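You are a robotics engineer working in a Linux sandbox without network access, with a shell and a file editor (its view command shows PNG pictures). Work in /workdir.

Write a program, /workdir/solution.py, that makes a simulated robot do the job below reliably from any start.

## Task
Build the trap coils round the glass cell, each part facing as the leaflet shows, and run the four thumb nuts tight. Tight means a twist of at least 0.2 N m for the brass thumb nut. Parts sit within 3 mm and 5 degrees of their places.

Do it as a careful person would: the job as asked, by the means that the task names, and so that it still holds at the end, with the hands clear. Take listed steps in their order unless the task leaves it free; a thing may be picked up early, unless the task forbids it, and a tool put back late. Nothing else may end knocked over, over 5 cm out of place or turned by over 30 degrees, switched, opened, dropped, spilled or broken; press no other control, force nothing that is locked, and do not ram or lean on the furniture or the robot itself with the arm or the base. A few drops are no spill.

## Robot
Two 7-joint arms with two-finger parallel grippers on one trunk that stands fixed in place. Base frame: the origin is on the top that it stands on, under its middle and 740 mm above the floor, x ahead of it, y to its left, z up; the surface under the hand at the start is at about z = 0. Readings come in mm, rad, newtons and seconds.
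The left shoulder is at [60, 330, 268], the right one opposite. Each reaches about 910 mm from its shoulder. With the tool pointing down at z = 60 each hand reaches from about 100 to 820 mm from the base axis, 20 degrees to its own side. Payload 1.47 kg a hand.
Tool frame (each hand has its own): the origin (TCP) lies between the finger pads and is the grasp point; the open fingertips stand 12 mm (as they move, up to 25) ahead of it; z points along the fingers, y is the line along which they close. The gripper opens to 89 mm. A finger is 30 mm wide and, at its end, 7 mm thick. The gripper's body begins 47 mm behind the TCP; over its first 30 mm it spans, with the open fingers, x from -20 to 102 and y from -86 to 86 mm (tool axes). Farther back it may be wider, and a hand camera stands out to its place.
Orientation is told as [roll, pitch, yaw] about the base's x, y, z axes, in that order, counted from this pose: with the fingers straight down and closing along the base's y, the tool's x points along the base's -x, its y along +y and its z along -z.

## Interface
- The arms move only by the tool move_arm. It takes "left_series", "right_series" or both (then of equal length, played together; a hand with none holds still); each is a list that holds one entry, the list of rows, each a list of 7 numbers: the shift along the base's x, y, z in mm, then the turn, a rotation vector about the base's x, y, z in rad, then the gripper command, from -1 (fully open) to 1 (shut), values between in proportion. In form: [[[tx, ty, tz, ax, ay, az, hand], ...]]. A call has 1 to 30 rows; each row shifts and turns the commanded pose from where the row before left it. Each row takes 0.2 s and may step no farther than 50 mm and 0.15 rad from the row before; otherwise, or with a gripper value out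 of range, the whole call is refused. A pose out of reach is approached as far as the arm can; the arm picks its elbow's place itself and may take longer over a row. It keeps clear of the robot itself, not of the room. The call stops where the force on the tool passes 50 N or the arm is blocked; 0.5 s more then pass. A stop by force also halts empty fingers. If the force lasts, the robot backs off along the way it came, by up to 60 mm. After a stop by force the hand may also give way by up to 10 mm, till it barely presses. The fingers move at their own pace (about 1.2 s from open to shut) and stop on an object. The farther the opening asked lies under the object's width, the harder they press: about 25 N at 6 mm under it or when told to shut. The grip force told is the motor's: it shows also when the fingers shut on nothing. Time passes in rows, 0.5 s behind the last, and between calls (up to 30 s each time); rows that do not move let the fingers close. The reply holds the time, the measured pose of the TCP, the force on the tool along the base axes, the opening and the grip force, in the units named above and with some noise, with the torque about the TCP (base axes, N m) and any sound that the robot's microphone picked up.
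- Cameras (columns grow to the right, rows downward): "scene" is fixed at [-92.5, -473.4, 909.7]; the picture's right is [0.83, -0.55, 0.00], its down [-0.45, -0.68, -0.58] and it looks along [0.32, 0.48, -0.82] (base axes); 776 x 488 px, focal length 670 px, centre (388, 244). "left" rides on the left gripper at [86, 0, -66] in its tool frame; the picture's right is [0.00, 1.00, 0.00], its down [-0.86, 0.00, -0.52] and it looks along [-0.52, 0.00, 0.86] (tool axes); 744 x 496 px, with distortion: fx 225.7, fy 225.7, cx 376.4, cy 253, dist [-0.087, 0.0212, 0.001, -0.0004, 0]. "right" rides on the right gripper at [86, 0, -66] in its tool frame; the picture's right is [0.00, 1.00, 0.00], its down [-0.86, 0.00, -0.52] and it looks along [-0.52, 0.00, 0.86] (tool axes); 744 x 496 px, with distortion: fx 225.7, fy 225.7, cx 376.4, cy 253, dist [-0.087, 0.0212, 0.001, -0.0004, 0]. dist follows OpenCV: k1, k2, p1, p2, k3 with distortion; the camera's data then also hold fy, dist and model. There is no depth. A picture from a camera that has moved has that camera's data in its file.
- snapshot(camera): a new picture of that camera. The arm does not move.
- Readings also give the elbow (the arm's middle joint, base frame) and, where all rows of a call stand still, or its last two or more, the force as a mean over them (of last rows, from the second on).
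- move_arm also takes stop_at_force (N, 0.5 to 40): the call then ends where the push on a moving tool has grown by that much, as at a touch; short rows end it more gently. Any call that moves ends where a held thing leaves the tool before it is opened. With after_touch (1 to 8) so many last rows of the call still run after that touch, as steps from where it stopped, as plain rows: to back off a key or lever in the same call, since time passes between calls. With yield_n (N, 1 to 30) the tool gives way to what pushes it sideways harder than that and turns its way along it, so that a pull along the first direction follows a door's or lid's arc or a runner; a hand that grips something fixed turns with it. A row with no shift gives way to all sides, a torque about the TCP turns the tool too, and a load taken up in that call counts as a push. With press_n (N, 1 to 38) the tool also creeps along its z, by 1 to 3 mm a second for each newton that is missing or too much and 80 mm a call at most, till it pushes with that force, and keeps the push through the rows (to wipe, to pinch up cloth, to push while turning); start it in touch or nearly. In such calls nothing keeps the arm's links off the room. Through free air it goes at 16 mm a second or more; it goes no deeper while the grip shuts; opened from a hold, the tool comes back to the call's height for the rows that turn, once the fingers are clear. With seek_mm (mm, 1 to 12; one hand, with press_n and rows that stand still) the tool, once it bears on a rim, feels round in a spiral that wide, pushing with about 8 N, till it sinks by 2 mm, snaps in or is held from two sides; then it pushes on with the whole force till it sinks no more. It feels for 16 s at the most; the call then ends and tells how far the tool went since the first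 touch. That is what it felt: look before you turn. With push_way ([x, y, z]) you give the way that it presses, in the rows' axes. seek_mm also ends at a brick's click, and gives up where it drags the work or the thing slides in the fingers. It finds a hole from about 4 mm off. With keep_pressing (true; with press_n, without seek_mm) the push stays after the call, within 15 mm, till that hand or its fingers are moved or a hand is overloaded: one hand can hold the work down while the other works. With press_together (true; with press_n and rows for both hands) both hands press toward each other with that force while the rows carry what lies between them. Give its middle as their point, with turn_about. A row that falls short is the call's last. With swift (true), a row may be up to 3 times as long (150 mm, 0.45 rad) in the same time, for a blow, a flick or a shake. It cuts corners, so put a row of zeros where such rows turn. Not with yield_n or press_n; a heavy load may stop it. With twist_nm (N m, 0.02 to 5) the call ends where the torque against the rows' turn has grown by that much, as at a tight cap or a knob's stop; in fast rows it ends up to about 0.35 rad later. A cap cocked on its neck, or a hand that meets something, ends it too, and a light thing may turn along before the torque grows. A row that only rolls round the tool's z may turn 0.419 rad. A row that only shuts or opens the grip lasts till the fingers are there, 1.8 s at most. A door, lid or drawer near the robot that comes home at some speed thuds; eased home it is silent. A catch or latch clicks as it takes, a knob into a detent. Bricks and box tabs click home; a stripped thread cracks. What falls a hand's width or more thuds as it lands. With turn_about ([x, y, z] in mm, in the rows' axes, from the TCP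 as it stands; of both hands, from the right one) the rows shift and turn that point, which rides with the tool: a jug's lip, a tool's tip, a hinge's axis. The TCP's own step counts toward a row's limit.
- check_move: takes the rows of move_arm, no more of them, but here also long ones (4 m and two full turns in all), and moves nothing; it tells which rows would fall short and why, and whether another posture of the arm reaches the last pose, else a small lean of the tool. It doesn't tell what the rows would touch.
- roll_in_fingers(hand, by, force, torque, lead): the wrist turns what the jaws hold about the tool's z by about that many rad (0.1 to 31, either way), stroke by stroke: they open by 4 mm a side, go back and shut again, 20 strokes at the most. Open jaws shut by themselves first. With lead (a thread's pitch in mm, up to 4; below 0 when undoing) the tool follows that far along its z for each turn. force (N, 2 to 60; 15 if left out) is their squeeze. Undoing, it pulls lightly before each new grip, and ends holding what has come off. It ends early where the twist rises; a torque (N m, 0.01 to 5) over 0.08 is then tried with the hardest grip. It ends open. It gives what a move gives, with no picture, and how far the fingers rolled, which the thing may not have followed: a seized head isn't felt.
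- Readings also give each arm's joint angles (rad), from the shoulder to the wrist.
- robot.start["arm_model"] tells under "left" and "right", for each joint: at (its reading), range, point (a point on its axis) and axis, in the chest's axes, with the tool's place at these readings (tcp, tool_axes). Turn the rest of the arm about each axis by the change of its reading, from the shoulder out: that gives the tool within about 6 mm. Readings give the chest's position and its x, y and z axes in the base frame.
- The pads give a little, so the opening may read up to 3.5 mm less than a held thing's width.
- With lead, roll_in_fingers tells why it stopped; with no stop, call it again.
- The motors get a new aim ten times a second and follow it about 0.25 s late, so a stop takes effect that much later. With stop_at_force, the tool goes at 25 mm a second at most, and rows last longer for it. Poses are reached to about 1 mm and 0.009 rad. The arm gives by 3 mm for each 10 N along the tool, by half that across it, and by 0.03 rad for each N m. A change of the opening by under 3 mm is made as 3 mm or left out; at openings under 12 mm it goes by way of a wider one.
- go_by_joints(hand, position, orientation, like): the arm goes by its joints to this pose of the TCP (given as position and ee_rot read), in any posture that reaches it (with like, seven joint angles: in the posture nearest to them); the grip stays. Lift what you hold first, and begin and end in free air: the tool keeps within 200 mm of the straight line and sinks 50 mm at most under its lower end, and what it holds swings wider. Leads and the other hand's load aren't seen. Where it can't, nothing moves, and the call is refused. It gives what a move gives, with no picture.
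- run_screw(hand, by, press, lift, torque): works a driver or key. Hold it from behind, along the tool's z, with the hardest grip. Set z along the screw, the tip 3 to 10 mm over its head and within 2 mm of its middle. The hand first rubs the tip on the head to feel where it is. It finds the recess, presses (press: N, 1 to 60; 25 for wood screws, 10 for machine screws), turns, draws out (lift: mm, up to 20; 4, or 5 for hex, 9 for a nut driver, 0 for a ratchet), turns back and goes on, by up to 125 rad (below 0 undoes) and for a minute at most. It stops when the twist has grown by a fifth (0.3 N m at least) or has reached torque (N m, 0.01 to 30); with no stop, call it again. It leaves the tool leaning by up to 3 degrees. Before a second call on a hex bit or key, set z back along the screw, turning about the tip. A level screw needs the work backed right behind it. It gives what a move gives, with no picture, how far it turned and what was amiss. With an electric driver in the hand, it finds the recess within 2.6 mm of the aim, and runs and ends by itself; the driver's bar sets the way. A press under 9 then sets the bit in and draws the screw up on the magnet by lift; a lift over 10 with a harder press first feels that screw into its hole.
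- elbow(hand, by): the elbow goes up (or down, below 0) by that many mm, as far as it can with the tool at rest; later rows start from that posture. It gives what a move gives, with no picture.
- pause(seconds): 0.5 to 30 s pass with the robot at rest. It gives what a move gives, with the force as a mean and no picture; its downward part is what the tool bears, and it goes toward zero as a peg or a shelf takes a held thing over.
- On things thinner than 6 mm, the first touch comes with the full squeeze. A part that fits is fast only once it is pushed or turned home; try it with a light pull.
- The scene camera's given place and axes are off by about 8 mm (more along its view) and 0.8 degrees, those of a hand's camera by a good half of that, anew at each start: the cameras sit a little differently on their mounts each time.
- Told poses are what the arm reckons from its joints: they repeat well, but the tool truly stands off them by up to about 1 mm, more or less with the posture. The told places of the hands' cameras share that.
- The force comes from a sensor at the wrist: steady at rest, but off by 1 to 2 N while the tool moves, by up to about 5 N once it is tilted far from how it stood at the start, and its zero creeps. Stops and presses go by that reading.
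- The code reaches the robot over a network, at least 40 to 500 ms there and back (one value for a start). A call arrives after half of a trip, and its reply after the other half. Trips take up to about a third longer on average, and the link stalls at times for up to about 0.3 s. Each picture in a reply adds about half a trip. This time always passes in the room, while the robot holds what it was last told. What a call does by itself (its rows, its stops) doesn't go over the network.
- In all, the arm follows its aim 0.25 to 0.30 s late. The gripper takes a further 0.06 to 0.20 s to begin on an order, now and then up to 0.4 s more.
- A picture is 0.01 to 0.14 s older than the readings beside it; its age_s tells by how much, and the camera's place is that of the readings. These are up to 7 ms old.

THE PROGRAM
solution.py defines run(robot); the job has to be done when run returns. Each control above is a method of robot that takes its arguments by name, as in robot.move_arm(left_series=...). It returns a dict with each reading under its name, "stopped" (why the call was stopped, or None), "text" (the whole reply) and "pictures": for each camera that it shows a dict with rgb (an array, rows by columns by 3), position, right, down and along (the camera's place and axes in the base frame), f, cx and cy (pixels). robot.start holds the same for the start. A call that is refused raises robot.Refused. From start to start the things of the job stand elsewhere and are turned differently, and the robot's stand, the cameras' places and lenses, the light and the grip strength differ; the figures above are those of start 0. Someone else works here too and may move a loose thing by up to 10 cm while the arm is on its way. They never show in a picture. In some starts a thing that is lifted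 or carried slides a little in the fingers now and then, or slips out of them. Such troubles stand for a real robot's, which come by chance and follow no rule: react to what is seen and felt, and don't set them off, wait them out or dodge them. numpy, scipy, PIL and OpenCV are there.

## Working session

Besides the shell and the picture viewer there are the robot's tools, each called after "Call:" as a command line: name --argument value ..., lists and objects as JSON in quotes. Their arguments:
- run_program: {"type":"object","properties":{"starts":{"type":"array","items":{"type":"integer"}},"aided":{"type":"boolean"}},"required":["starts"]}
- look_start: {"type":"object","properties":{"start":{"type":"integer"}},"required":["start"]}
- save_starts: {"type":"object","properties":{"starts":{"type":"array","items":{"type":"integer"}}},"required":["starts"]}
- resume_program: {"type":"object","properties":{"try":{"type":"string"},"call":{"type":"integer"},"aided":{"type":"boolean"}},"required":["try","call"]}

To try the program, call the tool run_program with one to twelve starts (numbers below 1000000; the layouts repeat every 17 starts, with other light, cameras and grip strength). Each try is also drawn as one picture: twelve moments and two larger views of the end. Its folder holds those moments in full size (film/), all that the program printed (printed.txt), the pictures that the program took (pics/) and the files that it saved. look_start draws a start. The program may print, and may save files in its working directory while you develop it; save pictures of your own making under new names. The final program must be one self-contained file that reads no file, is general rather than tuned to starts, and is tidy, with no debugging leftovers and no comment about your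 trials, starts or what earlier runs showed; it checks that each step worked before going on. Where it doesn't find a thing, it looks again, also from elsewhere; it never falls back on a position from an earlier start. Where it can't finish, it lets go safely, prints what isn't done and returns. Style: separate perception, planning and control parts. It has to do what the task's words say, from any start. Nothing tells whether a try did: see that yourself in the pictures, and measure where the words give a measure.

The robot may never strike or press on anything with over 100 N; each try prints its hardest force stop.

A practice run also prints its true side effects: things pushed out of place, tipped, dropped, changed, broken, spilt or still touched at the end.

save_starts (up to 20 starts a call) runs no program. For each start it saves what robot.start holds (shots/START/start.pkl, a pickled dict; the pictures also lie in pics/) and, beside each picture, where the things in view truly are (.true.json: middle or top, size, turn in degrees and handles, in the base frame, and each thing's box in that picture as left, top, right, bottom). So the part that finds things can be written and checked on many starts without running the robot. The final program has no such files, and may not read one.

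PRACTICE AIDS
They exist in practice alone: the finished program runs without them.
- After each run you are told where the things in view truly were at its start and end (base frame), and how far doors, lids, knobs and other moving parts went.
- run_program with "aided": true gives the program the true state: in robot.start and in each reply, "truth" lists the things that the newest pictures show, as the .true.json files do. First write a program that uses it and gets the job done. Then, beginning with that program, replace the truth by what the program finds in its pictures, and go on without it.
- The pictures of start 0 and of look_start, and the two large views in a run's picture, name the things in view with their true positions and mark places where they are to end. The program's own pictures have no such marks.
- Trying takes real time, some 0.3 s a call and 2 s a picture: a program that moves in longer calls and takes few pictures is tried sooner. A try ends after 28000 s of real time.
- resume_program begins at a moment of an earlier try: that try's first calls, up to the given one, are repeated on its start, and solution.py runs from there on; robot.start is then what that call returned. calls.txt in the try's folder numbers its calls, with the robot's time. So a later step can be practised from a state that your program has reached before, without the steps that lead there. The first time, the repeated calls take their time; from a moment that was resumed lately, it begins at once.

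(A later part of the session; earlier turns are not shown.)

Call:
run_program --starts '[51,52,53,54]' --aided true

```text
start 51: the program ran to its end; ended at 2227 s after 802 calls; force stops 0; side effects: none; picture: runs/022_start51/film.png
truly, at the start (base frame, mm): coil stand middle [380.0, 109.0, 57.0], turned -9.0 degrees; red coil middle [269.0, -69.0, 10.0], turned -95.0 degrees; glass vacuum cell middle [218.0, 98.0, 22.0], turned 24.0 degrees; blue coil middle [401.0, -70.0, 10.0], turned 3.0 degrees; copper cooling plate middle [363.0, 339.0, 4.0], turned 67.0 degrees; black spacer middle [103.0, -45.0, 29.0], turned 155.0 degrees; black spacer middle [397.0, -159.0, 29.0], turned -152.0 degrees; black spacer middle [400.0, -335.0, 7.0], turned 179.0 degrees; black spacer middle [305.0, -331.0, 29.0], turned -25.0 degrees; brass thumb nut middle [134.0, -88.0, 8.0], turned 5.0 degrees; brass thumb nut middle [290.0, -164.0, 8.0], turned 22.0 degrees; brass thumb nut middle [235.0, -305.0, 11.0], turned -122.0 degrees; brass thumb nut middle [374.0, -233.0, 16.0], turned -155.0 degrees; peg board middle [340.0, -245.0, 12.0], turned -90.0 degrees; coil leaflet middle [605.0, 113.0, 133.0], turned -88.0 degrees
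truly, at the end (base frame, mm): coil stand middle [380.0, 109.0, 57.0], turned -9.0 degrees; copper cooling plate middle [371.0, 89.0, 101.0], turned -9.0 degrees; red coil middle [381.0, 87.0, 38.0], turned -9.0 degrees; glass vacuum cell middle [383.0, 127.0, 70.0], turned -10.0 degrees; blue coil middle [380.0, 87.0, 87.0], turned -9.0 degrees; copper cooling plate middle [370.0, 88.0, 25.0], turned -9.0 degrees; black spacer middle [331.0, 55.0, 63.0], turned -167.0 degrees; black spacer middle [344.0, 134.0, 63.0], turned 169.0 degrees; black spacer middle [423.0, 121.0, 63.0], turned -77.0 degrees; black spacer middle [410.0, 42.0, 63.0], turned -46.0 degrees; brass thumb nut middle [409.0, 42.0, 112.0], turned -56.0 degrees; brass thumb nut middle [331.0, 55.0, 112.0], turned 34.0 degrees; brass thumb nut middle [423.0, 121.0, 112.0], turned -134.0 degrees; brass thumb nut middle [344.0, 134.0, 112.0], turned 151.0 degrees; splitter cube middle [239.0, -832.0, 45.0], turned -90.0 degrees; mirror mount middle [171.0, -832.0, 49.0], turned -90.0 degrees
1130 Thumb nut: it slipped out of the fingers.
2219 The trap coils are built and the four thumb nuts are tight.

start 52: the program ran to its end; ended at 2058 s after 677 calls; force stops 0; side effects: none; picture: runs/022_start52/film.png
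truly, at the start (base frame, mm): coil stand middle [341.0, 198.0, 57.0], turned -87.0 degrees; copper cooling plate middle [223.0, 419.0, 4.0], turned -129.0 degrees; red coil middle [272.0, 20.0, 10.0], turned -75.0 degrees; glass vacuum cell middle [365.0, 555.0, 22.0], turned -5.0 degrees; blue coil middle [415.0, 11.0, 10.0], turned -90.0 degrees; copper cooling plate middle [386.0, 361.0, 4.0], turned -74.0 degrees; black spacer middle [223.0, -110.0, 29.0], turned -95.0 degrees; black spacer middle [624.0, -117.0, 29.0], turned 55.0 degrees; black spacer middle [140.0, 137.0, 29.0], turned 70.0 degrees; black spacer middle [464.0, 164.0, 29.0], turned 2.0 degrees; brass thumb nut middle [359.0, -118.0, 16.0], turned -56.0 degrees; brass thumb nut middle [173.0, -172.0, 8.0], turned 135.0 degrees; brass thumb nut middle [542.0, -15.0, 8.0], turned 99.0 degrees; peg board middle [340.0, -145.0, 12.0], turned -90.0 degrees; coil leaflet middle [606.0, 232.0, 133.0], turned -92.0 degrees
truly, at the end (base frame, mm): coil stand middle [341.0, 198.0, 57.0], turned -87.0 degrees; copper cooling plate middle [320.0, 203.0, 101.0], turned -88.0 degrees; red coil middle [320.0, 192.0, 38.0], turned -87.0 degrees; glass vacuum cell middle [360.0, 199.0, 70.0], turned -87.0 degrees; blue coil middle [320.0, 192.0, 87.0], turned -87.0 degrees; copper cooling plate middle [321.0, 203.0, 25.0], turned -87.0 degrees; black spacer middle [282.0, 155.0, 63.0], turned -94.0 degrees; black spacer middle [362.0, 159.0, 63.0], turned 102.0 degrees; black spacer middle [358.0, 238.0, 63.0], turned 58.0 degrees; black spacer middle [278.0, 235.0, 63.0], turned 25.0 degrees; brass thumb nut middle [282.0, 155.0, 112.0], turned -62.0 degrees; brass thumb nut middle [278.0, 235.0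, 112.0], turned 137.0 degrees; brass thumb nut middle [362.0, 159.0, 112.0], turned 85.0 degrees; brass thumb nut middle [358.0, 239.0, 112.0], turned 161.0 degrees; splitter cube middle [239.0, -732.0, 45.0], turned -90.0 degrees; mirror mount middle [171.0, -732.0, 49.0], turned -90.0 degrees
2051 The trap coils are built and the four thumb nuts are tight.

start 53: the program ran to its end; ended at 2945 s after 708 calls; force stops 0; side effects: none; picture: runs/022_start53/film.png
truly, at the start (base frame, mm): coil stand middle [298.0, 18.0, 57.0], turned -85.0 degrees; copper cooling plate middle [240.0, 239.0, 4.0], turned -69.0 degrees; red coil middle [100.0, -133.0, 10.0], turned -40.0 degrees; glass vacuum cell middle [358.0, 368.0, 22.0], turned -165.0 degrees; blue coil middle [289.0, -156.0, 10.0], turned 117.0 degrees; copper cooling plate middle [387.0, 177.0, 4.0], turned -83.0 degrees; black spacer middle [218.0, -307.0, 37.0], turned -38.0 degrees; black spacer middle [274.0, -423.0, 7.0], turned 173.0 degrees; black spacer middle [256.0, -427.0, 29.0], turned 40.0 degrees; black spacer middle [275.0, -300.0, 37.0], turned -129.0 degrees; brass thumb nut middle [602.0, -390.0, 8.0], turned -51.0 degrees; brass thumb nut middle [396.0, -244.0, 8.0], turned 141.0 degrees; brass thumb nut middle [431.0, -481.0, 8.0], turned 179.0 degrees; brass thumb nut middle [496.0, -239.0, 8.0], turned 120.0 degrees; coil leaflet middle [577.0, 42.0, 133.0], turned -88.0 degrees; peg board middle [247.0, -325.0, 12.0], turned -100.0 degrees
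truly, at the end (base frame, mm): coil stand middle [298.0, 18.0, 57.0], turned -85.0 degrees; copper cooling plate middle [277.0, 22.0, 101.0], turned -85.0 degrees; red coil middle [277.0, 13.0, 38.0], turned -85.0 degrees; glass vacuum cell middle [316.0, 19.0, 70.0], turned -85.0 degrees; blue coil middle [277.0, 13.0, 87.0], turned -86.0 degrees; copper cooling plate middle [277.0, 22.0, 25.0], turned -85.0 degrees; black spacer middle [233.0, 53.0, 63.0], turned 41.0 degrees; black spacer middle [320.0, -20.0, 63.0], turned -94.0 degrees; black spacer middle [240.0, -27.0, 63.0], turned 135.0 degrees; black spacer middle [313.0, 60.0, 63.0], turned -49.0 degrees; brass thumb nut middle [320.0, -20.0, 112.0], turned -4.0 degrees; brass thumb nut middle [240.0, -27.0, 112.0], turned 159.0 degrees; brass thumb nut middle [234.0, 53.0, 112.0], turned -125.0 degrees; brass thumb nut middle [313.0, 60.0, 112.0], turned 112.0 degrees; peg board middle [247.0, -325.0, 12.0], turned -100.0 degrees
2936 The trap coils are built and the four thumb nuts are tight.

start 54: the program ran to its end; ended at 1694 s after 666 calls; force stops 0; side effects: none; picture: runs/022_start54/film.png
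truly, at the start (base frame, mm): coil stand middle [380.0, -225.0, 57.0], turned -106.0 degrees; copper cooling plate middle [156.0, -126.0, 4.0], turned 140.0 degrees; red coil middle [275.0, -389.0, 10.0], turned -90.0 degrees; glass vacuum cell middle [219.0, 41.0, 22.0], turned 42.0 degrees; blue coil middle [438.0, -399.0, 10.0], turned 173.0 degrees; copper cooling plate middle [526.0, 113.0, 4.0], turned -129.0 degrees; black spacer middle [485.0, -612.0, 29.0], turned 20.0 degrees; black spacer middle [412.0, -639.0, 29.0], turned -58.0 degrees; black spacer middle [205.0, -484.0, 29.0], turned -118.0 degrees; black spacer middle [309.0, -560.0, 37.0], turned 159.0 degrees; brass thumb nut middle [559.0, -491.0, 8.0], turned 136.0 degrees; brass thumb nut middle [383.0, -503.0, 16.0], turned 16.0 degrees; brass thumb nut middle [136.0, -622.0, 8.0], turned -39.0 degrees; brass thumb nut middle [164.0, -299.0, 8.0], turned -54.0 degrees; coil leaflet middle [619.0, -210.0, 133.0], turned -90.0 degrees; peg board middle [340.0, -545.0, 12.0], turned -90.0 degrees
truly, at the end (base frame, mm): coil stand middle [380.0, -225.0, 57.0], turned -106.0 degrees; copper cooling plate middle [362.0, -213.0, 25.0], turned -106.0 degrees; red coil middle [359.0, -223.0, 38.0], turned -107.0 degrees; glass vacuum cell middle [398.0, -230.0, 70.0], turned -106.0 degrees; blue coil middle [359.0, -223.0, 87.0], turned -106.0 degrees; copper cooling plate middle [362.0, -213.0, 101.0], turned -106.0 degrees; black spacer middle [388.0, -269.0, 63.0], turned 109.0 degrees; black spacer middle [332.0, -169.0, 63.0], turned 74.0 degrees; black spacer middle [410.0, -191.0, 63.0], turned -13.0 degrees; black spacer middle [311.0, -246.0, 63.0], turned -128.0 degrees; brass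 thumb nut middle [333.0, -170.0, 112.0], turned -152.0 degrees; brass thumb nut middle [410.0, -192.0, 112.0], turned 46.0 degrees; brass thumb nut middle [310.0, -246.0, 112.0], turned 17.0 degrees; brass thumb nut middle [387.0, -269.0, 112.0], turned -58.0 degrees; peg board middle [340.0, -545.0, 12.0], turned -90.0 degrees; scrap tray middle [275.0, 720.0, 13.0], turned -90.0 degrees
1686 The trap coils are built and the four thumb nuts are tight.
```

```bash
cd /workdir; for s in 51 52 53 54; do echo == $s; grep -E "RUNDOWN|AUDIT|END|ODD|PRINT" runs/022_start$s/log.txt | cut -c1-420; done; grep -A14 "RUNDOWN mount" runs/022_start54/log.txt | tail -16 | cut -c1-200; tail -32 runs/022_start54/log.txt | cut -c1-200
```

```text
== 51
 1102.5 c541 RUNDOWN mount (37.977000000000004, True)
 1129.5 c560   ODD move_arm stopped in row 7 (right hand): the held thing left the tool; the commanded pose is now the measured one {}
 1129.5 c560 PRINT Thumb nut: it slipped out of the fingers.
 1451.0 c621 RUNDOWN mount (50.928, True)
 1687.0 c670 RUNDOWN mount (38.152, True)
 1965.1 c736 RUNDOWN mount (37.873, True)
 2066.5 c752 RUNDOWN tighten (12.078, True)
 2094.4 c764 RUNDOWN tighten (0.175, True)
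 2130.8 c774 RUNDOWN tighten (0.995, True)
 2196.7 c784 RUNDOWN tighten (6.301, True)
 2219.4 c801 AUDIT [110, 111, 112, 113] stand moved [ 0.01 -0.35  0.  ] -0.05 copper plate 0.48/114 | red coil 0.37/133 | glass cell 0.54/281 | spacer 0.51/103 | spacer 0.56/95 | spacer 0.49/98 | spacer 0.55/95 | blue coil 0.22/247 | copper plate 0.61/532 | thumb nut 0.63/200 | thumb nut 0.66/197 | thumb nut 0.57/197 | thumb nut 0.63/199
 2219.4 c801 PRINT The trap coils are built and the four thumb nuts are tight.
 2227.3 c802 END cpu 47 rss 328
== 52
  821.6 c397 RUNDOWN mount (39.531, True)
 1046.0 c451 RUNDOWN mount (37.715, True)
 1503.0 c527 RUNDOWN mount (68.625, False)
 1790.1 c606 RUNDOWN mount (37.855, True)
 1824.9 c619 RUNDOWN tighten (0.157, True)
 1856.9 c630 RUNDOWN tighten (0.157, True)
 2001.3 c649 RUNDOWN tighten (20.698999999999998, True)
 2027.9 c659 RUNDOWN tighten (0.279, True)
 2050.9 c676 AUDIT [65, 66, 67, 68] stand moved [-0.15 -0.12  0.  ] -0.04 copper plate 0.38/115 | red coil 0.40/124 | glass cell 0.51/272 | spacer 0.46/102 | spacer 0.54/101 | spacer 0.60/95 | spacer 0.44/93 | blue coil 0.25/232 | copper plate 0.65/512 | thumb nut 0.65/190 | thumb nut 0.62/191 | thumb nut 0.66/191 | thumb nut 0.63/191
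 2050.9 c676 PRINT The trap coils are built and the four thumb nuts are tight.
 2058.4 c677 END cpu 41 rss 309
== 53
  941.4 c441 RUNDOWN mount (62.830000000000005, False)
 1206.0 c493 RUNDOWN mount (43.318, True)
 1560.9 c535 RUNDOWN mount (62.830000000000005, False)
 1903.0 c589 RUNDOWN mount (60.56100000000001, True)
 1952.3 c598 RUNDOWN tighten (4.922, True)
 2300.5 c624 RUNDOWN tighten (60.561, True)
 2352.0 c633 RUNDOWN tighten (6.388, True)
 2773.1 c673 RUNDOWN tighten (72.465, False)
 2916.9 c690 RUNDOWN tighten (20.315, True)
 2936.5 c707 AUDIT [66, 67, 68, 69] stand moved [-0.24 -0.2   0.  ] -0.1 copper plate 0.37/110 | red coil 0.33/126 | glass cell 0.55/277 | spacer 0.67/93 | spacer 0.61/95 | spacer 0.53/93 | spacer 0.37/94 | blue coil 0.25/248 | copper plate 0.71/534 | thumb nut 0.65/199 | thumb nut 0.68/201 | thumb nut 0.68/199 | thumb nut 0.66/198
 2936.5 c707 PRINT The trap coils are built and the four thumb nuts are tight.
 2944.9 c708 END cpu 37 rss 327
== 54
    1.6 c1   ODD move_arm None {'head pan, tilt': [-0.553, 0.92]}
    2.9 c2   ODD move_arm None {'head pan, tilt': [-0.553, 0.92]}
    7.3 c3   ODD move_arm None {'head pan, tilt': [-0.553, 0.92]}
   10.3 c4   ODD move_arm None {'head pan, tilt': [-0.553, 0.92]}
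   11.2 c5   ODD move_arm None {'head pan, tilt': [-0.553, 0.92]}
   16.1 c7   ODD move_arm None {'head pan, tilt': [-0.553, 0.92]}
   17.0 c8   ODD move_arm None {'head pan, tilt': [-0.553, 0.92]}
   20.7 c10   ODD move_arm None {'head pan, tilt': [-0.553, 0.92]}
   21.6 c11   ODD move_arm None {'head pan, tilt': [-0.553, 0.92]}
   25.7 c13   ODD move_arm None {'head pan, tilt': [-0.553, 0.92]}
   26.7 c14   ODD move_arm None {'head pan, tilt': [-0.553, 0.92]}
   29.6 c16   ODD move_arm None {'head pan, tilt': [-0.553, 0.92]}
   30.6 c17   ODD move_arm None {'head pan, tilt': [-0.553, 0.92]}
   34.3 c19   ODD move_arm None {'head pan, tilt': [-0.553, 0.92]}
   35.2 c20   ODD move_arm None {'head pan, tilt': [-0.553, 0.92]}
   40.6 c22   ODD move_arm None {'head pan, tilt': [-0.553, 0.92]}
   47.0 c23   ODD move_arm None {'head pan, tilt': [-0.553, 0.92]}
   47.9 c24   ODD move_arm None {'head pan, tilt': [-0.553, 0.92]}
   52.0 c26   ODD move_arm None {'head pan, tilt': [-0.553, 0.92]}
   52.9 c27   ODD move_arm None {'head pan, tilt': [-0.553, 0.92]}
   56.5 c29   ODD move_arm None {'head pan, tilt': [-0.553, 0.92]}
   57.4 c30   ODD move_arm None {'head pan, tilt': [-0.553, 0.92]}
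   61.5 c32   ODD move_arm None {'head pan, tilt': [-0.553, 0.92]}
   62.5 c33   ODD move_arm None {'head pan, tilt': [-0.553, 0.92]}
   65.4 c35   ODD move_arm None {'head pan, tilt': [-0.553, 0.92]}
   66.4 c36   ODD move_arm None {'head pan, tilt': [-0.553, 0.92]}
   69.9 c38   ODD move_arm None {'head pan, tilt': [-0.553, 0.92]}
   70.8 c39   ODD move_arm None {'head pan, tilt': [-0.553, 0.92]}
   83.5 c41   ODD move_arm None {'head pan, tilt': [-0.553, 0.92]}
   84.5 c42   ODD move_arm None {'head pan, tilt': [-0.553, 0.92]}
   88.1 c44   ODD move_arm None {'head pan, tilt': [-0.553, 0.92]}
   89.0 c45   ODD move_arm None {'head pan, tilt': [-0.553, 0.92]}
   92.3 c47   ODD move_arm None {'head pan, tilt': [-0.553, 0.92]}
   93.3 c48   ODD move_arm None {'head pan, tilt': [-0.553, 0.92]}
   96.8 c50   ODD move_arm None {'head pan, tilt': [-0.553, 0.92]}
   97.7 c51   ODD move_arm None {'head pan, tilt': [-0.553, 0.92]}
  104.4 c53   ODD move_arm None {'head pan, tilt': [-0.553, 0.92]}
  111.1 c54   ODD move_arm None {'head pan, tilt': [-0.553, 0.92]}
  112.1 c55   ODD move_arm None {'head pan, tilt': [-0.553, 0.92]}
  115.6 c57   ODD move_arm None {'head pan, tilt': [-0.553, 0.92]}
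  116.5 c58   ODD move_arm None {'head pan, tilt': [-0.553, 0.92]}
  119.8 c60   ODD move_arm None {'head pan, tilt': [-0.553, 0.92]}
  120.8 c61   ODD move_arm None {'head pan, tilt': [-0.553, 0.92]}
  124.3 c63   ODD move_arm None {'head pan, tilt': [-0.553, 0.92]}
  125.2 c64   ODD move_arm None {'head pan, tilt': [-0.553, 0.92]}
  134.2 c66   ODD move_arm None {'head pan, tilt': [-0.553, 0.92]}
  140.5 c68   ODD move_arm None {'head pan, tilt': [-0.553, 0.92]}
  143.9 c69   ODD move_arm None {'head pan, tilt': [-0.553, 0.92]}
  144.8 c70   ODD move_arm None {'head pan, tilt': [-0.553, 0.92]}
  149.3 c72   ODD move_arm None {'head pan, tilt': [-0.553, 0.92]}
  150.5 c73   ODD move_arm None {'head pan, tilt': [-0.553, 0.92]}
  151.6 c74   ODD move_arm None {'head pan, tilt': [-0.553, 0.92]}
  152.8 c75   ODD move_arm None {'head pan, tilt': [-0.553, 0.92]}
  153.9 c76   ODD move_arm None {'head pan, tilt': [-0.553, 0.92]}
  155.1 c77   ODD move_arm None {'head pan, tilt': [-0.553, 0.92]}
  156.3 c78   ODD move_arm None {'head pan, tilt': [-0.553, 0.92]}
  157.4 c79   ODD move_arm None {'head pan, tilt': [-0.553, 0.92]}
  158.7 c80   ODD move_arm None {'head pan, tilt': [-0.553, 0.92]}
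  160.2 c81   ODD move_arm None {'head pan, tilt': [-0.553, 0.92]}
  162.5 c82   ODD move_arm None {'head pan, tilt': [-0.553, 0.92]}
  168.4 c83   ODD move_arm None {'head pan, tilt': [-0.553, 0.92]}
  169.4 c84   ODD move_arm None {'head pan, tilt': [-0.553, 0.92]}
  171.4 c86   ODD move_arm None {'head pan, tilt': [-0.553, 0.92]}
  172.5 c87   ODD move_arm None {'head pan, tilt': [-0.553, 0.92]}
  173.6 c88   ODD move_arm None {'head pan, tilt': [-0.553, 0.92]}
  174.7 c89   ODD move_arm None {'head pan, tilt': [-0.553, 0.92]}
  175.8 c90   ODD move_arm None {'head pan, tilt': [-0.553, 0.92]}
  177.0 c91   ODD move_arm None {'head pan, tilt': [-0.553, 0.92]}
  178.1 c92   ODD move_arm None {'head pan, tilt': [-0.553, 0.92]}
  180.3 c93   ODD move_arm None {'head pan, tilt': [-0.553, 0.92]}
  184.5 c94   ODD move_arm None {'head pan, tilt': [-0.553, 0.92]}
  186.4 c95   ODD move_arm stopped in row 5 (right hand): the force on the tool changed by as much as was asked; the commanded pose now lies on the row's line, as far along as the tool got {'head pan, tilt': [-0.553, 0.92]}
  187.7 c96   ODD move_arm None {'head pan, tilt': [-0.553, 0.92]}
  189.7 c97   ODD move_arm None {'head pan, tilt': [-0.553, 0.92]}
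  190.6 c98   ODD move_arm None {'head pan, tilt': [-0.553, 0.92]}
  191.6 c99   ODD move_arm None {'head pan, tilt': [-0.553, 0.92]}
  196.2 c102   ODD move_arm None {'head pan, tilt': [-0.553, 0.92]}
  199.5 c103   ODD move_arm None {'head pan, tilt': [-0.553, 0.92]}
  200.5 c104   ODD move_arm None {'head pan, tilt': [-0.553, 0.92]}
  203.8 c106   ODD move_arm None {'head pan, tilt': [-0.553, 0.92]}
  204.9 c107   ODD move_arm None {'head pan, tilt': [-0.553, 0.92]}
  206.1 c108   ODD move_arm None {'head pan, tilt': [-0.553, 0.92]}
  207.7 c109   ODD move_arm None {'head pan, tilt': [-0.553, 0.92]}
  209.0 c110   ODD move_arm None {'head pan, tilt': [-0.553, 0.92]}
  210.3 c111   ODD move_arm None {'head pan, tilt': [-0.553, 0.92]}
  212.5 c112   ODD move_arm None {'head pan, tilt': [-0.553, 0.92]}
  215.4 c113   ODD move_arm None {'head pan, tilt': [-0.553, 0.92]}
  216.4 c114   ODD move_arm None {'head pan, tilt': [-0.553, 0.92]}
  218.3 c116   ODD move_arm None {'head pan, tilt': [-0.553, 0.92]}
  219.5 c117   ODD move_arm None {'head pan, tilt': [-0.553, 0.92]}
  220.6 c118   ODD move_arm None {'head pan, tilt': [-0.553, 0.92]}
  221.8 c119   ODD move_arm None {'head pan, tilt': [-0.553, 0.92]}
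  222.9 c120   ODD move_arm None {'head pan, tilt': [-0.553, 0.92]}
  224.0 c121   ODD move_arm None {'head pan, tilt': [-0.553, 0.92]}
  225.2 c122   ODD move_arm None {'head pan, tilt': [-0.553, 0.92]}
  227.3 c123   ODD move_arm None {'head pan, tilt': [-0.553, 0.92]}
  231.0 c124   ODD move_arm None {'head pan, tilt': [-0.553, 0.92]}
  232.6 c125   ODD move_arm stopped in row 4 (right hand): the force on the tool changed by as much as was asked; the commanded pose now lies on the row's line, as far along as the tool got {'head pan, tilt': [-0.553, 0.92]}
  234.3 c126   ODD move_arm None {'head pan, tilt': [-0.553, 0.92]}
  236.3 c127   ODD move_arm None {'head pan, tilt': [-0.553, 0.92]}
  237.2 c128   ODD move_arm None {'head pan, tilt': [-0.553, 0.92]}
  238.3 c129   ODD move_arm None {'head pan, tilt': [-0.553, 0.92]}
  244.7 c132   ODD move_arm None {'head pan, tilt': [-0.553, 0.92]}
  247.8 c133   ODD move_arm None {'head pan, tilt': [-0.553, 0.92]}
  248.8 c134   ODD move_arm None {'head pan, tilt': [-0.553, 0.92]}
  251.1 c136   ODD move_arm None {'head pan, tilt': [-0.553, 0.92]}
  252.2 c137   ODD move_arm None {'head pan, tilt': [-0.553, 0.92]}
  253.4 c138   ODD move_arm None {'head pan, tilt': [-0.553, 0.92]}
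  254.5 c139   ODD move_arm None {'head pan, tilt': [-0.553, 0.92]}
  256.6 c140   ODD move_arm None {'head pan, tilt': [-0.553, 0.92]}
  257.8 c141   ODD move_arm None {'head pan, tilt': [-0.553, 0.92]}
  259.3 c142   ODD move_arm None {'head pan, tilt': [-0.553, 0.92]}
  261.4 c143   ODD move_arm None {'head pan, tilt': [-0.553, 0.92]}
  266.0 c144   ODD move_arm None {'head pan, tilt': [-0.553, 0.92]}
  266.9 c145   ODD move_arm None {'head pan, tilt': [-0.553, 0.92]}
  271.3 c147   ODD move_arm None {'head pan, tilt': [-0.553, 0.92]}
  272.4 c148   ODD move_arm None {'head pan, tilt': [-0.553, 0.92]}
  273.6 c149   ODD move_arm None {'head pan, tilt': [-0.553, 0.92]}
  274.7 c150   ODD move_arm None {'head pan, tilt': [-0.553, 0.92]}
  275.8 c151   ODD move_arm None {'head pan, tilt': [-0.553, 0.92]}
  276.9 c152   ODD move_arm None {'head pan, tilt': [-0.553, 0.92]}
  278.1 c153   ODD move_arm None {'head pan, tilt': [-0.553, 0.92]}
  279.9 c154   ODD move_arm stopped in row 5 (right hand): the force on the tool changed by as much as was asked; the commanded pose now lies on the row's line, as far along as the tool got {'head pan, tilt': [-0.553, 0.92]}
  280.9 c155   ODD move_arm None {'head pan, tilt': [-0.553, 0.92]}
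  281.8 c156   ODD move_arm None {'head pan, tilt': [-0.553, 0.92]}
  282.8 c157   ODD move_arm None {'head pan, tilt': [-0.553, 0.92]}
  283.9 c158   ODD move_arm None {'head pan, tilt': [-0.553, 0.92]}
  285.1 c159   ODD move_arm None {'head pan, tilt': [-0.553, 0.92]}
  286.2 c160   ODD move_arm None {'head pan, tilt': [-0.553, 0.92]}
  288.3 c161   ODD move_arm stopped in row 7 (right hand): the force on the tool changed by as much as was asked; the commanded pose now lies on the row's line, as far along as the tool got {'head pan, tilt': [-0.553, 0.92]}
  289.3 c162   ODD move_arm None {'head pan, tilt': [-0.553, 0.92]}
  290.3 c163   ODD move_arm None {'head pan, tilt': [-0.553, 0.92]}
  291.3 c164   ODD move_arm None {'head pan, tilt': [-0.553, 0.92]}
  294.3 c165   ODD move_arm stopped in row 11 (right hand): the force on the tool changed by as much as was asked; the commanded pose now lies on the row's line, as far along as the tool got {'head pan, tilt': [-0.553, 0.92]}
  295.9 c166   ODD move_arm None {'head pan, tilt': [-0.553, 0.92]}
  297.2 c167   ODD move_arm None {'head pan, tilt': [-0.553, 0.92]}
  298.8 c168   ODD move_arm None {'head pan, tilt': [-0.553, 0.92]}
  299.7 c169   ODD move_arm None {'head pan, tilt': [-0.553, 0.92]}
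  300.6 c170   ODD move_arm None {'head pan, tilt': [-0.553, 0.92]}
  304.1 c172   ODD move_arm None {'head pan, tilt': [-0.553, 0.92]}
  305.0 c173   ODD move_arm None {'head pan, tilt': [-0.553, 0.92]}
  309.1 c175   ODD move_arm None {'head pan, tilt': [-0.553, 0.92]}
  310.1 c176   ODD move_arm None {'head pan, tilt': [-0.553, 0.92]}
  314.4 c178   ODD move_arm None {'head pan, tilt': [-0.553, 0.92]}
  315.4 c179   ODD move_arm None {'head pan, tilt': [-0.553, 0.92]}
  322.2 c182   ODD move_arm None {'head pan, tilt': [-0.553, 0.92]}
  325.1 c183   ODD move_arm None {'head pan, tilt': [-0.553, 0.92]}
  326.1 c184   ODD move_arm None {'head pan, tilt': [-0.553, 0.92]}
  327.9 c186   ODD move_arm None {'head pan, tilt': [-0.553, 0.92]}
  329.5 c187   ODD move_arm None {'head pan, tilt': [-0.553, 0.92]}
  330.6 c188   ODD move_arm None {'head pan, tilt': [-0.553, 0.92]}
  332.1 c189   ODD move_arm None {'head pan, tilt': [-0.553, 0.92]}
  334.3 c190   ODD move_arm None {'head pan, tilt': [-0.553, 0.92]}
  337.1 c191   ODD move_arm None {'head pan, tilt': [-0.553, 0.92]}
  338.0 c192   ODD move_arm None {'head pan, tilt': [-0.553, 0.92]}
  339.9 c194   ODD move_arm None {'head pan, tilt': [-0.553, 0.92]}
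  341.1 c195   ODD move_arm None {'head pan, tilt': [-0.553, 0.92]}
  342.3 c196   ODD move_arm None {'head pan, tilt': [-0.553, 0.92]}
  344.1 c197   ODD move_arm stopped in row 5 (right hand): the force on the tool changed by as much as was asked; the commanded pose now lies on the row's line, as far along as the tool got {'head pan, tilt': [-0.553, 0.92]}
  345.0 c198   ODD move_arm None {'head pan, tilt': [-0.553, 0.92]}
  345.9 c199   ODD move_arm None {'head pan, tilt': [-0.553, 0.92]}
  346.8 c200   ODD move_arm None {'head pan, tilt': [-0.553, 0.92]}
  347.9 c201   ODD move_arm None {'head pan, tilt': [-0.553, 0.92]}
  349.1 c202   ODD move_arm None {'head pan, tilt': [-0.553, 0.92]}
  350.2 c203   ODD move_arm None {'head pan, tilt': [-0.553, 0.92]}
  351.5 c204   ODD move_arm None {'head pan, tilt': [-0.553, 0.92]}
  352.7 c205   ODD move_arm None {'head pan, tilt': [-0.553, 0.92]}
  353.8 c206   ODD move_arm None {'head pan, tilt': [-0.553, 0.92]}
< truncated lines 210-476 >
...0.553, 0.92]}
 1112.0 c510   ODD move_arm None {'head pan, tilt': [-0.553, 0.92]}
 1113.1 c511   ODD move_arm None {'head pan, tilt': [-0.553, 0.92]}
 1114.2 c512   ODD move_arm None {'head pan, tilt': [-0.553, 0.92]}
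 1115.3 c513   ODD move_arm None {'head pan, tilt': [-0.553, 0.92]}
 1116.5 c514   ODD move_arm None {'head pan, tilt': [-0.553, 0.92]}
 1117.6 c515   ODD move_arm None {'head pan, tilt': [-0.553, 0.92]}
 1118.7 c516   ODD move_arm None {'head pan, tilt': [-0.553, 0.92]}
 1120.6 c517   ODD move_arm stopped in row 6 (right hand): the force on the tool changed by as much as was asked; the commanded pose now lies on the row's line, as far along as the tool got {'head pan, tilt': [-0.553, 0.92]}
 1121.5 c518   ODD move_arm None {'head pan, tilt': [-0.553, 0.92]}
 1122.5 c519   ODD move_arm None {'head pan, tilt': [-0.553, 0.92]}
 1164.1 c520   ODD roll_in_fingers None {'head pan, tilt': [-0.553, 0.92]}
 1165.0 c521   ODD move_arm None {'head pan, tilt': [-0.553, 0.92]}
 1166.2 c522   ODD move_arm None {'head pan, tilt': [-0.553, 0.92]}
 1167.3 c523   ODD move_arm None {'head pan, tilt': [-0.553, 0.92]}
 1168.4 c524   ODD move_arm None {'head pan, tilt': [-0.553, 0.92]}
 1169.6 c525   ODD move_arm None {'head pan, tilt': [-0.553, 0.92]}
 1220.3 c526   ODD roll_in_fingers None {'head pan, tilt': [-0.553, 0.92]}
 1221.2 c527   ODD move_arm None {'head pan, tilt': [-0.553, 0.92]}
 1222.3 c528   ODD move_arm None {'head pan, tilt': [-0.553, 0.92]}
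 1223.5 c529   ODD move_arm None {'head pan, tilt': [-0.553, 0.92]}
 1224.7 c530   ODD move_arm None {'head pan, tilt': [-0.553, 0.92]}
 1225.8 c531   ODD move_arm None {'head pan, tilt': [-0.553, 0.92]}
 1226.9 c532   ODD move_arm None {'head pan, tilt': [-0.553, 0.92]}
 1228.1 c533   ODD move_arm None {'head pan, tilt': [-0.553, 0.92]}
 1279.0 c534   ODD roll_in_fingers None {'head pan, tilt': [-0.553, 0.92]}
 1279.9 c535   ODD move_arm None {'head pan, tilt': [-0.553, 0.92]}
 1281.0 c536   ODD move_arm None {'head pan, tilt': [-0.553, 0.92]}
 1282.1 c537   ODD move_arm None {'head pan, tilt': [-0.553, 0.92]}
 1283.2 c538   ODD move_arm None {'head pan, tilt': [-0.553, 0.92]}
 1306.7 c539   ODD roll_in_fingers the twist at the wrist rose to the torque asked for {'head pan, tilt': [-0.553, 0.92]}
 1306.7 c539 RUNDOWN mount (38.344, True)
 1308.2 c540   ODD move_arm None {'head pan, tilt': [-0.553, 0.92]}
 1309.4 c541   ODD move_arm None {'head pan, tilt': [-0.553, 0.92]}
 1310.4 c542   ODD move_arm None {'head pan, tilt': [-0.553, 0.92]}
 1311.3 c543   ODD move_arm None {'head pan, tilt': [-0.553, 0.92]}
 1315.9 c546   ODD move_arm None {'head pan, tilt': [-0.553, 0.92]}
 1319.2 c547   ODD move_arm None {'head pan, tilt': [-0.553, 0.92]}
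 1320.1 c548   ODD move_arm None {'head pan, tilt': [-0.553, 0.92]}
 1324.0 c550   ODD move_arm None {'head pan, tilt': [-0.553, 0.92]}
 1325.2 c551   ODD move_arm None {'head pan, tilt': [-0.553, 0.92]}
 1326.3 c552   ODD move_arm None {'head pan, tilt': [-0.553, 0.92]}
 1327.5 c553   ODD move_arm None {'head pan, tilt': [-0.553, 0.92]}
 1328.8 c554   ODD move_arm None {'head pan, tilt': [-0.553, 0.92]}
 1330.1 c555   ODD move_arm None {'head pan, tilt': [-0.553, 0.92]}
 1331.7 c556   ODD move_arm None {'head pan, tilt': [-0.553, 0.92]}
 1333.8 c557   ODD move_arm None {'head pan, tilt': [-0.553, 0.92]}
 1336.4 c558   ODD move_arm None {'head pan, tilt': [-0.553, 0.92]}
 1338.1 c559   ODD move_arm None {'head pan, tilt': [-0.553, 0.92]}
 1339.4 c561   ODD move_arm None {'head pan, tilt': [-0.553, 0.92]}
 1345.3 c562   ODD move_arm None {'head pan, tilt': [-0.553, 0.92]}
 1347.8 c563   ODD move_arm stopped in row 9 (right hand): the force on the tool changed by as much as was asked; the commanded pose now lies on the row's line, as far along as the tool got {'head pan, tilt': [-0.553, 0.92]}
 1349.2 c564   ODD move_arm None {'head pan, tilt': [-0.553, 0.92]}
 1351.4 c565   ODD move_arm None {'head pan, tilt': [-0.553, 0.92]}
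 1353.4 c567   ODD move_arm None {'head pan, tilt': [-0.553, 0.92]}
 1356.5 c568   ODD move_arm None {'head pan, tilt': [-0.553, 0.92]}
 1357.5 c569   ODD move_arm None {'head pan, tilt': [-0.553, 0.92]}
 1361.0 c571   ODD move_arm None {'head pan, tilt': [-0.553, 0.92]}
 1362.2 c572   ODD move_arm None {'head pan, tilt': [-0.553, 0.92]}
 1363.4 c573   ODD move_arm None {'head pan, tilt': [-0.553, 0.92]}
 1364.7 c574   ODD move_arm None {'head pan, tilt': [-0.553, 0.92]}
 1365.9 c575   ODD move_arm None {'head pan, tilt': [-0.553, 0.92]}
 1367.4 c576   ODD move_arm None {'head pan, tilt': [-0.553, 0.92]}
 1369.5 c577   ODD move_arm None {'head pan, tilt': [-0.553, 0.92]}
 1371.1 c578   ODD move_arm None {'head pan, tilt': [-0.553, 0.92]}
 1372.0 c579   ODD move_arm None {'head pan, tilt': [-0.553, 0.92]}
 1374.0 c581   ODD move_arm None {'head pan, tilt': [-0.553, 0.92]}
 1375.2 c582   ODD move_arm None {'head pan, tilt': [-0.553, 0.92]}
 1376.8 c583   ODD move_arm stopped in row 5 (right hand): the force on the tool changed by as much as was asked; the commanded pose now lies on the row's line, as far along as the tool got {'head pan, tilt': [-0.553, 0.92]}
 1377.8 c584   ODD move_arm None {'head pan, tilt': [-0.553, 0.92]}
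 1378.8 c585   ODD move_arm None {'head pan, tilt': [-0.553, 0.92]}
 1379.8 c586   ODD move_arm None {'head pan, tilt': [-0.553, 0.92]}
 1380.7 c587   ODD move_arm None {'head pan, tilt': [-0.553, 0.92]}
 1381.9 c588   ODD move_arm None {'head pan, tilt': [-0.553, 0.92]}
 1383.0 c589   ODD move_arm None {'head pan, tilt': [-0.553, 0.92]}
 1385.2 c590   ODD move_arm stopped in row 7 (right hand): the force on the tool changed by as much as was asked; the commanded pose now lies on the row's line, as far along as the tool got {'head pan, tilt': [-0.553, 0.92]}
 1386.0 c591   ODD move_arm None {'head pan, tilt': [-0.553, 0.92]}
 1387.0 c592   ODD move_arm None {'head pan, tilt': [-0.553, 0.92]}
 1437.5 c593   ODD roll_in_fingers None {'head pan, tilt': [-0.553, 0.92]}
 1438.4 c594   ODD move_arm None {'head pan, tilt': [-0.553, 0.92]}
 1439.5 c595   ODD move_arm None {'head pan, tilt': [-0.553, 0.92]}
 1490.8 c596   ODD roll_in_fingers None {'head pan, tilt': [-0.553, 0.92]}
 1491.7 c597   ODD move_arm None {'head pan, tilt': [-0.553, 0.92]}
 1492.9 c598   ODD move_arm None {'head pan, tilt': [-0.553, 0.92]}
 1494.0 c599   ODD move_arm None {'head pan, tilt': [-0.553, 0.92]}
 1495.1 c600   ODD move_arm None {'head pan, tilt': [-0.553, 0.92]}
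 1537.7 c601   ODD roll_in_fingers None {'head pan, tilt': [-0.553, 0.92]}
 1538.9 c602   ODD move_arm None {'head pan, tilt': [-0.553, 0.92]}
 1540.0 c603   ODD move_arm None {'head pan, tilt': [-0.553, 0.92]}
 1541.2 c604   ODD move_arm None {'head pan, tilt': [-0.553, 0.92]}
 1562.6 c605   ODD roll_in_fingers the twist at the wrist rose to the torque asked for {'head pan, tilt': [-0.553, 0.92]}
 1562.6 c605 RUNDOWN mount (37.89, True)
 1563.5 c606   ODD move_arm None {'head pan, tilt': [-0.553, 0.92]}
 1564.7 c607   ODD move_arm None {'head pan, tilt': [-0.553, 0.92]}
 1565.6 c608   ODD move_arm None {'head pan, tilt': [-0.553, 0.92]}
 1566.5 c609   ODD move_arm None {'head pan, tilt': [-0.553, 0.92]}
 1568.7 c611   ODD move_arm None {'head pan, tilt': [-0.553, 0.92]}
 1570.0 c612   ODD move_arm None {'head pan, tilt': [-0.553, 0.92]}
 1572.4 c613   ODD move_arm None {'head pan, tilt': [-0.553, 0.92]}
 1585.4 c614   ODD roll_in_fingers the twist at the wrist rose to the torque asked for {'head pan, tilt': [-0.553, 0.92]}
 1585.4 c614 RUNDOWN tighten (0.175, True)
 1586.3 c615   ODD move_arm None {'head pan, tilt': [-0.553, 0.92]}
 1587.4 c616   ODD move_arm None {'head pan, tilt': [-0.553, 0.92]}
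 1588.4 c617   ODD move_arm None {'head pan, tilt': [-0.553, 0.92]}
 1589.3 c618   ODD move_arm None {'head pan, tilt': [-0.553, 0.92]}
 1591.3 c620   ODD move_arm None {'head pan, tilt': [-0.553, 0.92]}
 1592.7 c621   ODD move_arm None {'head pan, tilt': [-0.553, 0.92]}
 1593.8 c622   ODD move_arm None {'head pan, tilt': [-0.553, 0.92]}
 1595.0 c623   ODD move_arm None {'head pan, tilt': [-0.553, 0.92]}
 1596.1 c624   ODD move_arm None {'head pan, tilt': [-0.553, 0.92]}
 1597.2 c625   ODD move_arm None {'head pan, tilt': [-0.553, 0.92]}
 1598.3 c626   ODD move_arm None {'head pan, tilt': [-0.553, 0.92]}
 1600.8 c627   ODD move_arm None {'head pan, tilt': [-0.553, 0.92]}
 1613.8 c628   ODD roll_in_fingers the twist at the wrist rose to the torque asked for {'head pan, tilt': [-0.553, 0.92]}
 1613.8 c628 RUNDOWN tighten (0.192, True)
 1614.8 c629   ODD move_arm None {'head pan, tilt': [-0.553, 0.92]}
 1615.9 c630   ODD move_arm None {'head pan, tilt': [-0.553, 0.92]}
 1616.8 c631   ODD move_arm None {'head pan, tilt': [-0.553, 0.92]}
 1617.7 c632   ODD move_arm None {'head pan, tilt': [-0.553, 0.92]}
 1619.8 c634   ODD move_arm None {'head pan, tilt': [-0.553, 0.92]}
 1621.1 c635   ODD move_arm None {'head pan, tilt': [-0.553, 0.92]}
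 1622.2 c636   ODD move_arm None {'head pan, tilt': [-0.553, 0.92]}
 1624.5 c637   ODD move_arm None {'head pan, tilt': [-0.553, 0.92]}
 1638.3 c638   ODD roll_in_fingers the twist at the wrist rose to the torque asked for {'head pan, tilt': [-0.553, 0.92]}
 1638.3 c638 RUNDOWN tighten (0.297, True)
 1639.8 c639   ODD move_arm None {'head pan, tilt': [-0.553, 0.92]}
 1640.9 c640   ODD move_arm None {'head pan, tilt': [-0.553, 0.92]}
 1641.8 c641   ODD move_arm None {'head pan, tilt': [-0.553, 0.92]}
 1642.8 c642   ODD move_arm None {'head pan, tilt': [-0.553, 0.92]}
 1645.3 c644   ODD move_arm None {'head pan, tilt': [-0.553, 0.92]}
 1646.6 c645   ODD move_arm None {'head pan, tilt': [-0.553, 0.92]}
 1647.8 c646   ODD move_arm None {'head pan, tilt': [-0.553, 0.92]}
 1650.4 c647   ODD move_arm None {'head pan, tilt': [-0.553, 0.92]}
 1664.4 c648   ODD roll_in_fingers the twist at the wrist rose to the torque asked for {'head pan, tilt': [-0.553, 0.92]}
 1664.4 c648 RUNDOWN tighten (0.367, True)
 1665.4 c649   ODD move_arm None {'head pan, tilt': [-0.553, 0.92]}
 1666.5 c650   ODD move_arm None {'head pan, tilt': [-0.553, 0.92]}
 1667.5 c651   ODD move_arm None {'head pan, tilt': [-0.553, 0.92]}
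 1668.4 c652   ODD move_arm None {'head pan, tilt': [-0.553, 0.92]}
 1672.2 c654   ODD move_arm None {'head pan, tilt': [-0.553, 0.92]}
 1673.1 c655   ODD move_arm None {'head pan, tilt': [-0.553, 0.92]}
 1676.7 c657   ODD move_arm None {'head pan, tilt': [-0.553, 0.92]}
 1677.6 c658   ODD move_arm None {'head pan, tilt': [-0.553, 0.92]}
 1680.9 c660   ODD move_arm None {'head pan, tilt': [-0.553, 0.92]}
 1681.8 c661   ODD move_arm None {'head pan, tilt': [-0.553, 0.92]}
 1685.3 c663   ODD move_arm None {'head pan, tilt': [-0.553, 0.92]}
 1686.2 c664   ODD move_arm None {'head pan, tilt': [-0.553, 0.92]}
 1686.2 c665 AUDIT [74, 75, 76, 77] stand moved [-0.13 -0.12  0.  ] -0.04 copper plate 0.40/107 | red coil 0.31/123 | glass cell 0.47/309 | spacer 0.44/93 | spacer 0.42/93 | spacer 0.62/93 | spacer 0.54/97 | blue coil 0.24/256 | copper plate 0.57/545 | thumb nut 0.61/200 | thumb nut 0.51/200 | thumb nut 0.57/200 | thumb nut 0.50/200
 1686.2 c665 PRINT The trap coils are built and the four thumb nuts are tight.
 1693.9 c666   ODD move_arm None {'head pan, tilt': [-0.553, 0.92]}
 1693.9 c666 END cpu 35 rss 314
--
 1562.6 c605 RUNDOWN mount (37.89, True)
 1563.5 c606   ODD move_arm None {'head pan, tilt': [-0.553, 0.92]}
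 1563.5 c606   grip 37.0 r p[ 385.74 -269.18  134.9 ] F[-0.5  0.  -0.1] w38.5 tw2.88
 1564.7 c607   ODD move_arm None {'head pan, tilt': [-0.553, 0.92]}
 1565.6 c608   ODD move_arm None {'head pan, tilt': [-0.553, 0.92]}
 1566.5 c609   ODD move_arm None {'head pan, tilt': [-0.553, 0.92]}
 1566.5 c610   view 69 r p[ 385.74 -269.28  184.3 ] F[-0.3  0.2 -0.2] w38.5 tw2.88
 1566.5 c610   refit inspect thumb nut q0.62 d[ 0.38 -0.21  0.24] r[ 0.  0. -0.]
 1568.7 c611   ODD move_arm None {'head pan, tilt': [-0.553, 0.92]}
 1570.0 c612   ODD move_arm None {'head pan, tilt': [-0.553, 0.92]}
 1570.0 c612   settle 1 miss 0.26 r p[ 308.94 -246.68  146.6 ] F[-0.2  0.1 -0.2] w38.5 tw3.20
 1572.4 c613   ODD move_arm None {'head pan, tilt': [-0.553, 0.92]}
 1572.4 c613   lower 134.8 r p[ 309.14 -246.88  134.7 ] F[-0.4  0.1  0. ] w38.5 tw3.20
 1585.4 c614   ODD roll_in_fingers the twist at the wrist rose to the torque asked for {'head pan, tilt': [-0.553, 0.92]}
 1585.4 c614   roll (0.175, True) r p[ 309.24 -246.48  134.5 ] F[-0.2  0.1  0. ] w38.5 tw2.99 STOP tilt 0.004
 1646.6 c645   ODD move_arm None {'head pan, tilt': [-0.553, 0.92]}
 1647.8 c646   ODD move_arm None {'head pan, tilt': [-0.553, 0.92]}
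 1647.8 c646   settle 2 miss 0.09 r p[ 385.84 -269.18  146.8 ] F[-0.5  0.1 -0.1] w36.5 tw3.26
 1650.4 c647   ODD move_arm None {'head pan, tilt': [-0.553, 0.92]}
 1650.4 c647   lower 135.1 r p[ 385.64 -269.18  135.3 ] F[-0.4  0.2  0.1] w36.5 tw3.26
 1664.4 c648   ODD roll_in_fingers the twist at the wrist rose to the torque asked for {'head pan, tilt': [-0.553, 0.92]}
 1664.4 c648   roll (0.367, True) r p[ 385.94 -268.98  135.  ] F[-0.5  0.1 -0.1] w38.5 tw2.77 STOP tilt 0.0
 1664.4 c648 RUNDOWN tighten (0.367, True)
 1665.4 c649   ODD move_arm None {'head pan, tilt': [-0.553, 0.92]}
 1665.4 c649   grip 37.0 r p[ 385.94 -268.98  135.  ] F[-0.4  0.1  0.1] w38.5 tw2.77
 1666.5 c650   ODD move_arm None {'head pan, tilt': [-0.553, 0.92]}
 1667.5 c651   ODD move_arm None {'head pan, tilt': [-0.553, 0.92]}
 1668.4 c652   ODD move_arm None {'head pan, tilt': [-0.553, 0.92]}
 1668.4 c653   view 73 r p[ 385.04 -269.08  184.2 ] F[-0.4  0.2  0. ] w38.5 tw2.77
 1668.4 c653   refit inspect thumb nut q0.55 d[0.41 0.06 0.37] r[ 0.  0. -0.]
 1672.2 c654   ODD move_arm None {'head pan, tilt': [-0.553, 0.92]}
 1673.1 c655   ODD move_arm None {'head pan, tilt': [-0.553, 0.92]}
 1673.1 c656   view 74 r p[ 338.04 -265.28  219.7 ] F[-0.2  0.4 -0.1] w88.5 tw1.23
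 1676.7 c657   ODD move_arm None {'head pan, tilt': [-0.553, 0.92]}
 1677.6 c658   ODD move_arm None {'head pan, tilt': [-0.553, 0.92]}
 1677.6 c659   view 75 r p[ 404.34 -239.18  219.9 ] F[-0.5  0.2  0. ] w88.5 tw2.59
 1680.9 c660   ODD move_arm None {'head pan, tilt': [-0.553, 0.92]}
 1681.8 c661   ODD move_arm None {'head pan, tilt': [-0.553, 0.92]}
 1681.8 c662   view 76 r p[ 380.74 -174.48  219.5 ] F[-0.4 -0.1  0.1] w88.5 tw3.85
 1685.3 c663   ODD move_arm None {'head pan, tilt': [-0.553, 0.92]}
 1686.2 c664   ODD move_arm None {'head pan, tilt': [-0.553, 0.92]}
 1686.2 c665   view 77 r p[ 312.74 -199.08  219.9 ] F[-0.3  0.   0. ] w88.5 tw5.30
 1686.2 c665   refit audit stand q0.59 d[ 0.15 -0.1   0.  ] r[ 0.    0.   -0.68]
 1686.2 c665 AUDIT [74, 75, 76, 77] stand moved [-0.13 -0.12  0.  ] -0.04 copper plate 0.40/107 | red coil 0.31/123 | glass cell 0.47/309 | spacer 0.44/93 | spacer 0.42/93 | spacer 0.62/93 | spacer 0.
 1686.2 c665 PRINT The trap coils are built and the four thumb nuts are tight.
 1693.9 c666   ODD move_arm None {'head pan, tilt': [-0.553, 0.92]}
 1693.9 c666 END cpu 35 rss 314
```

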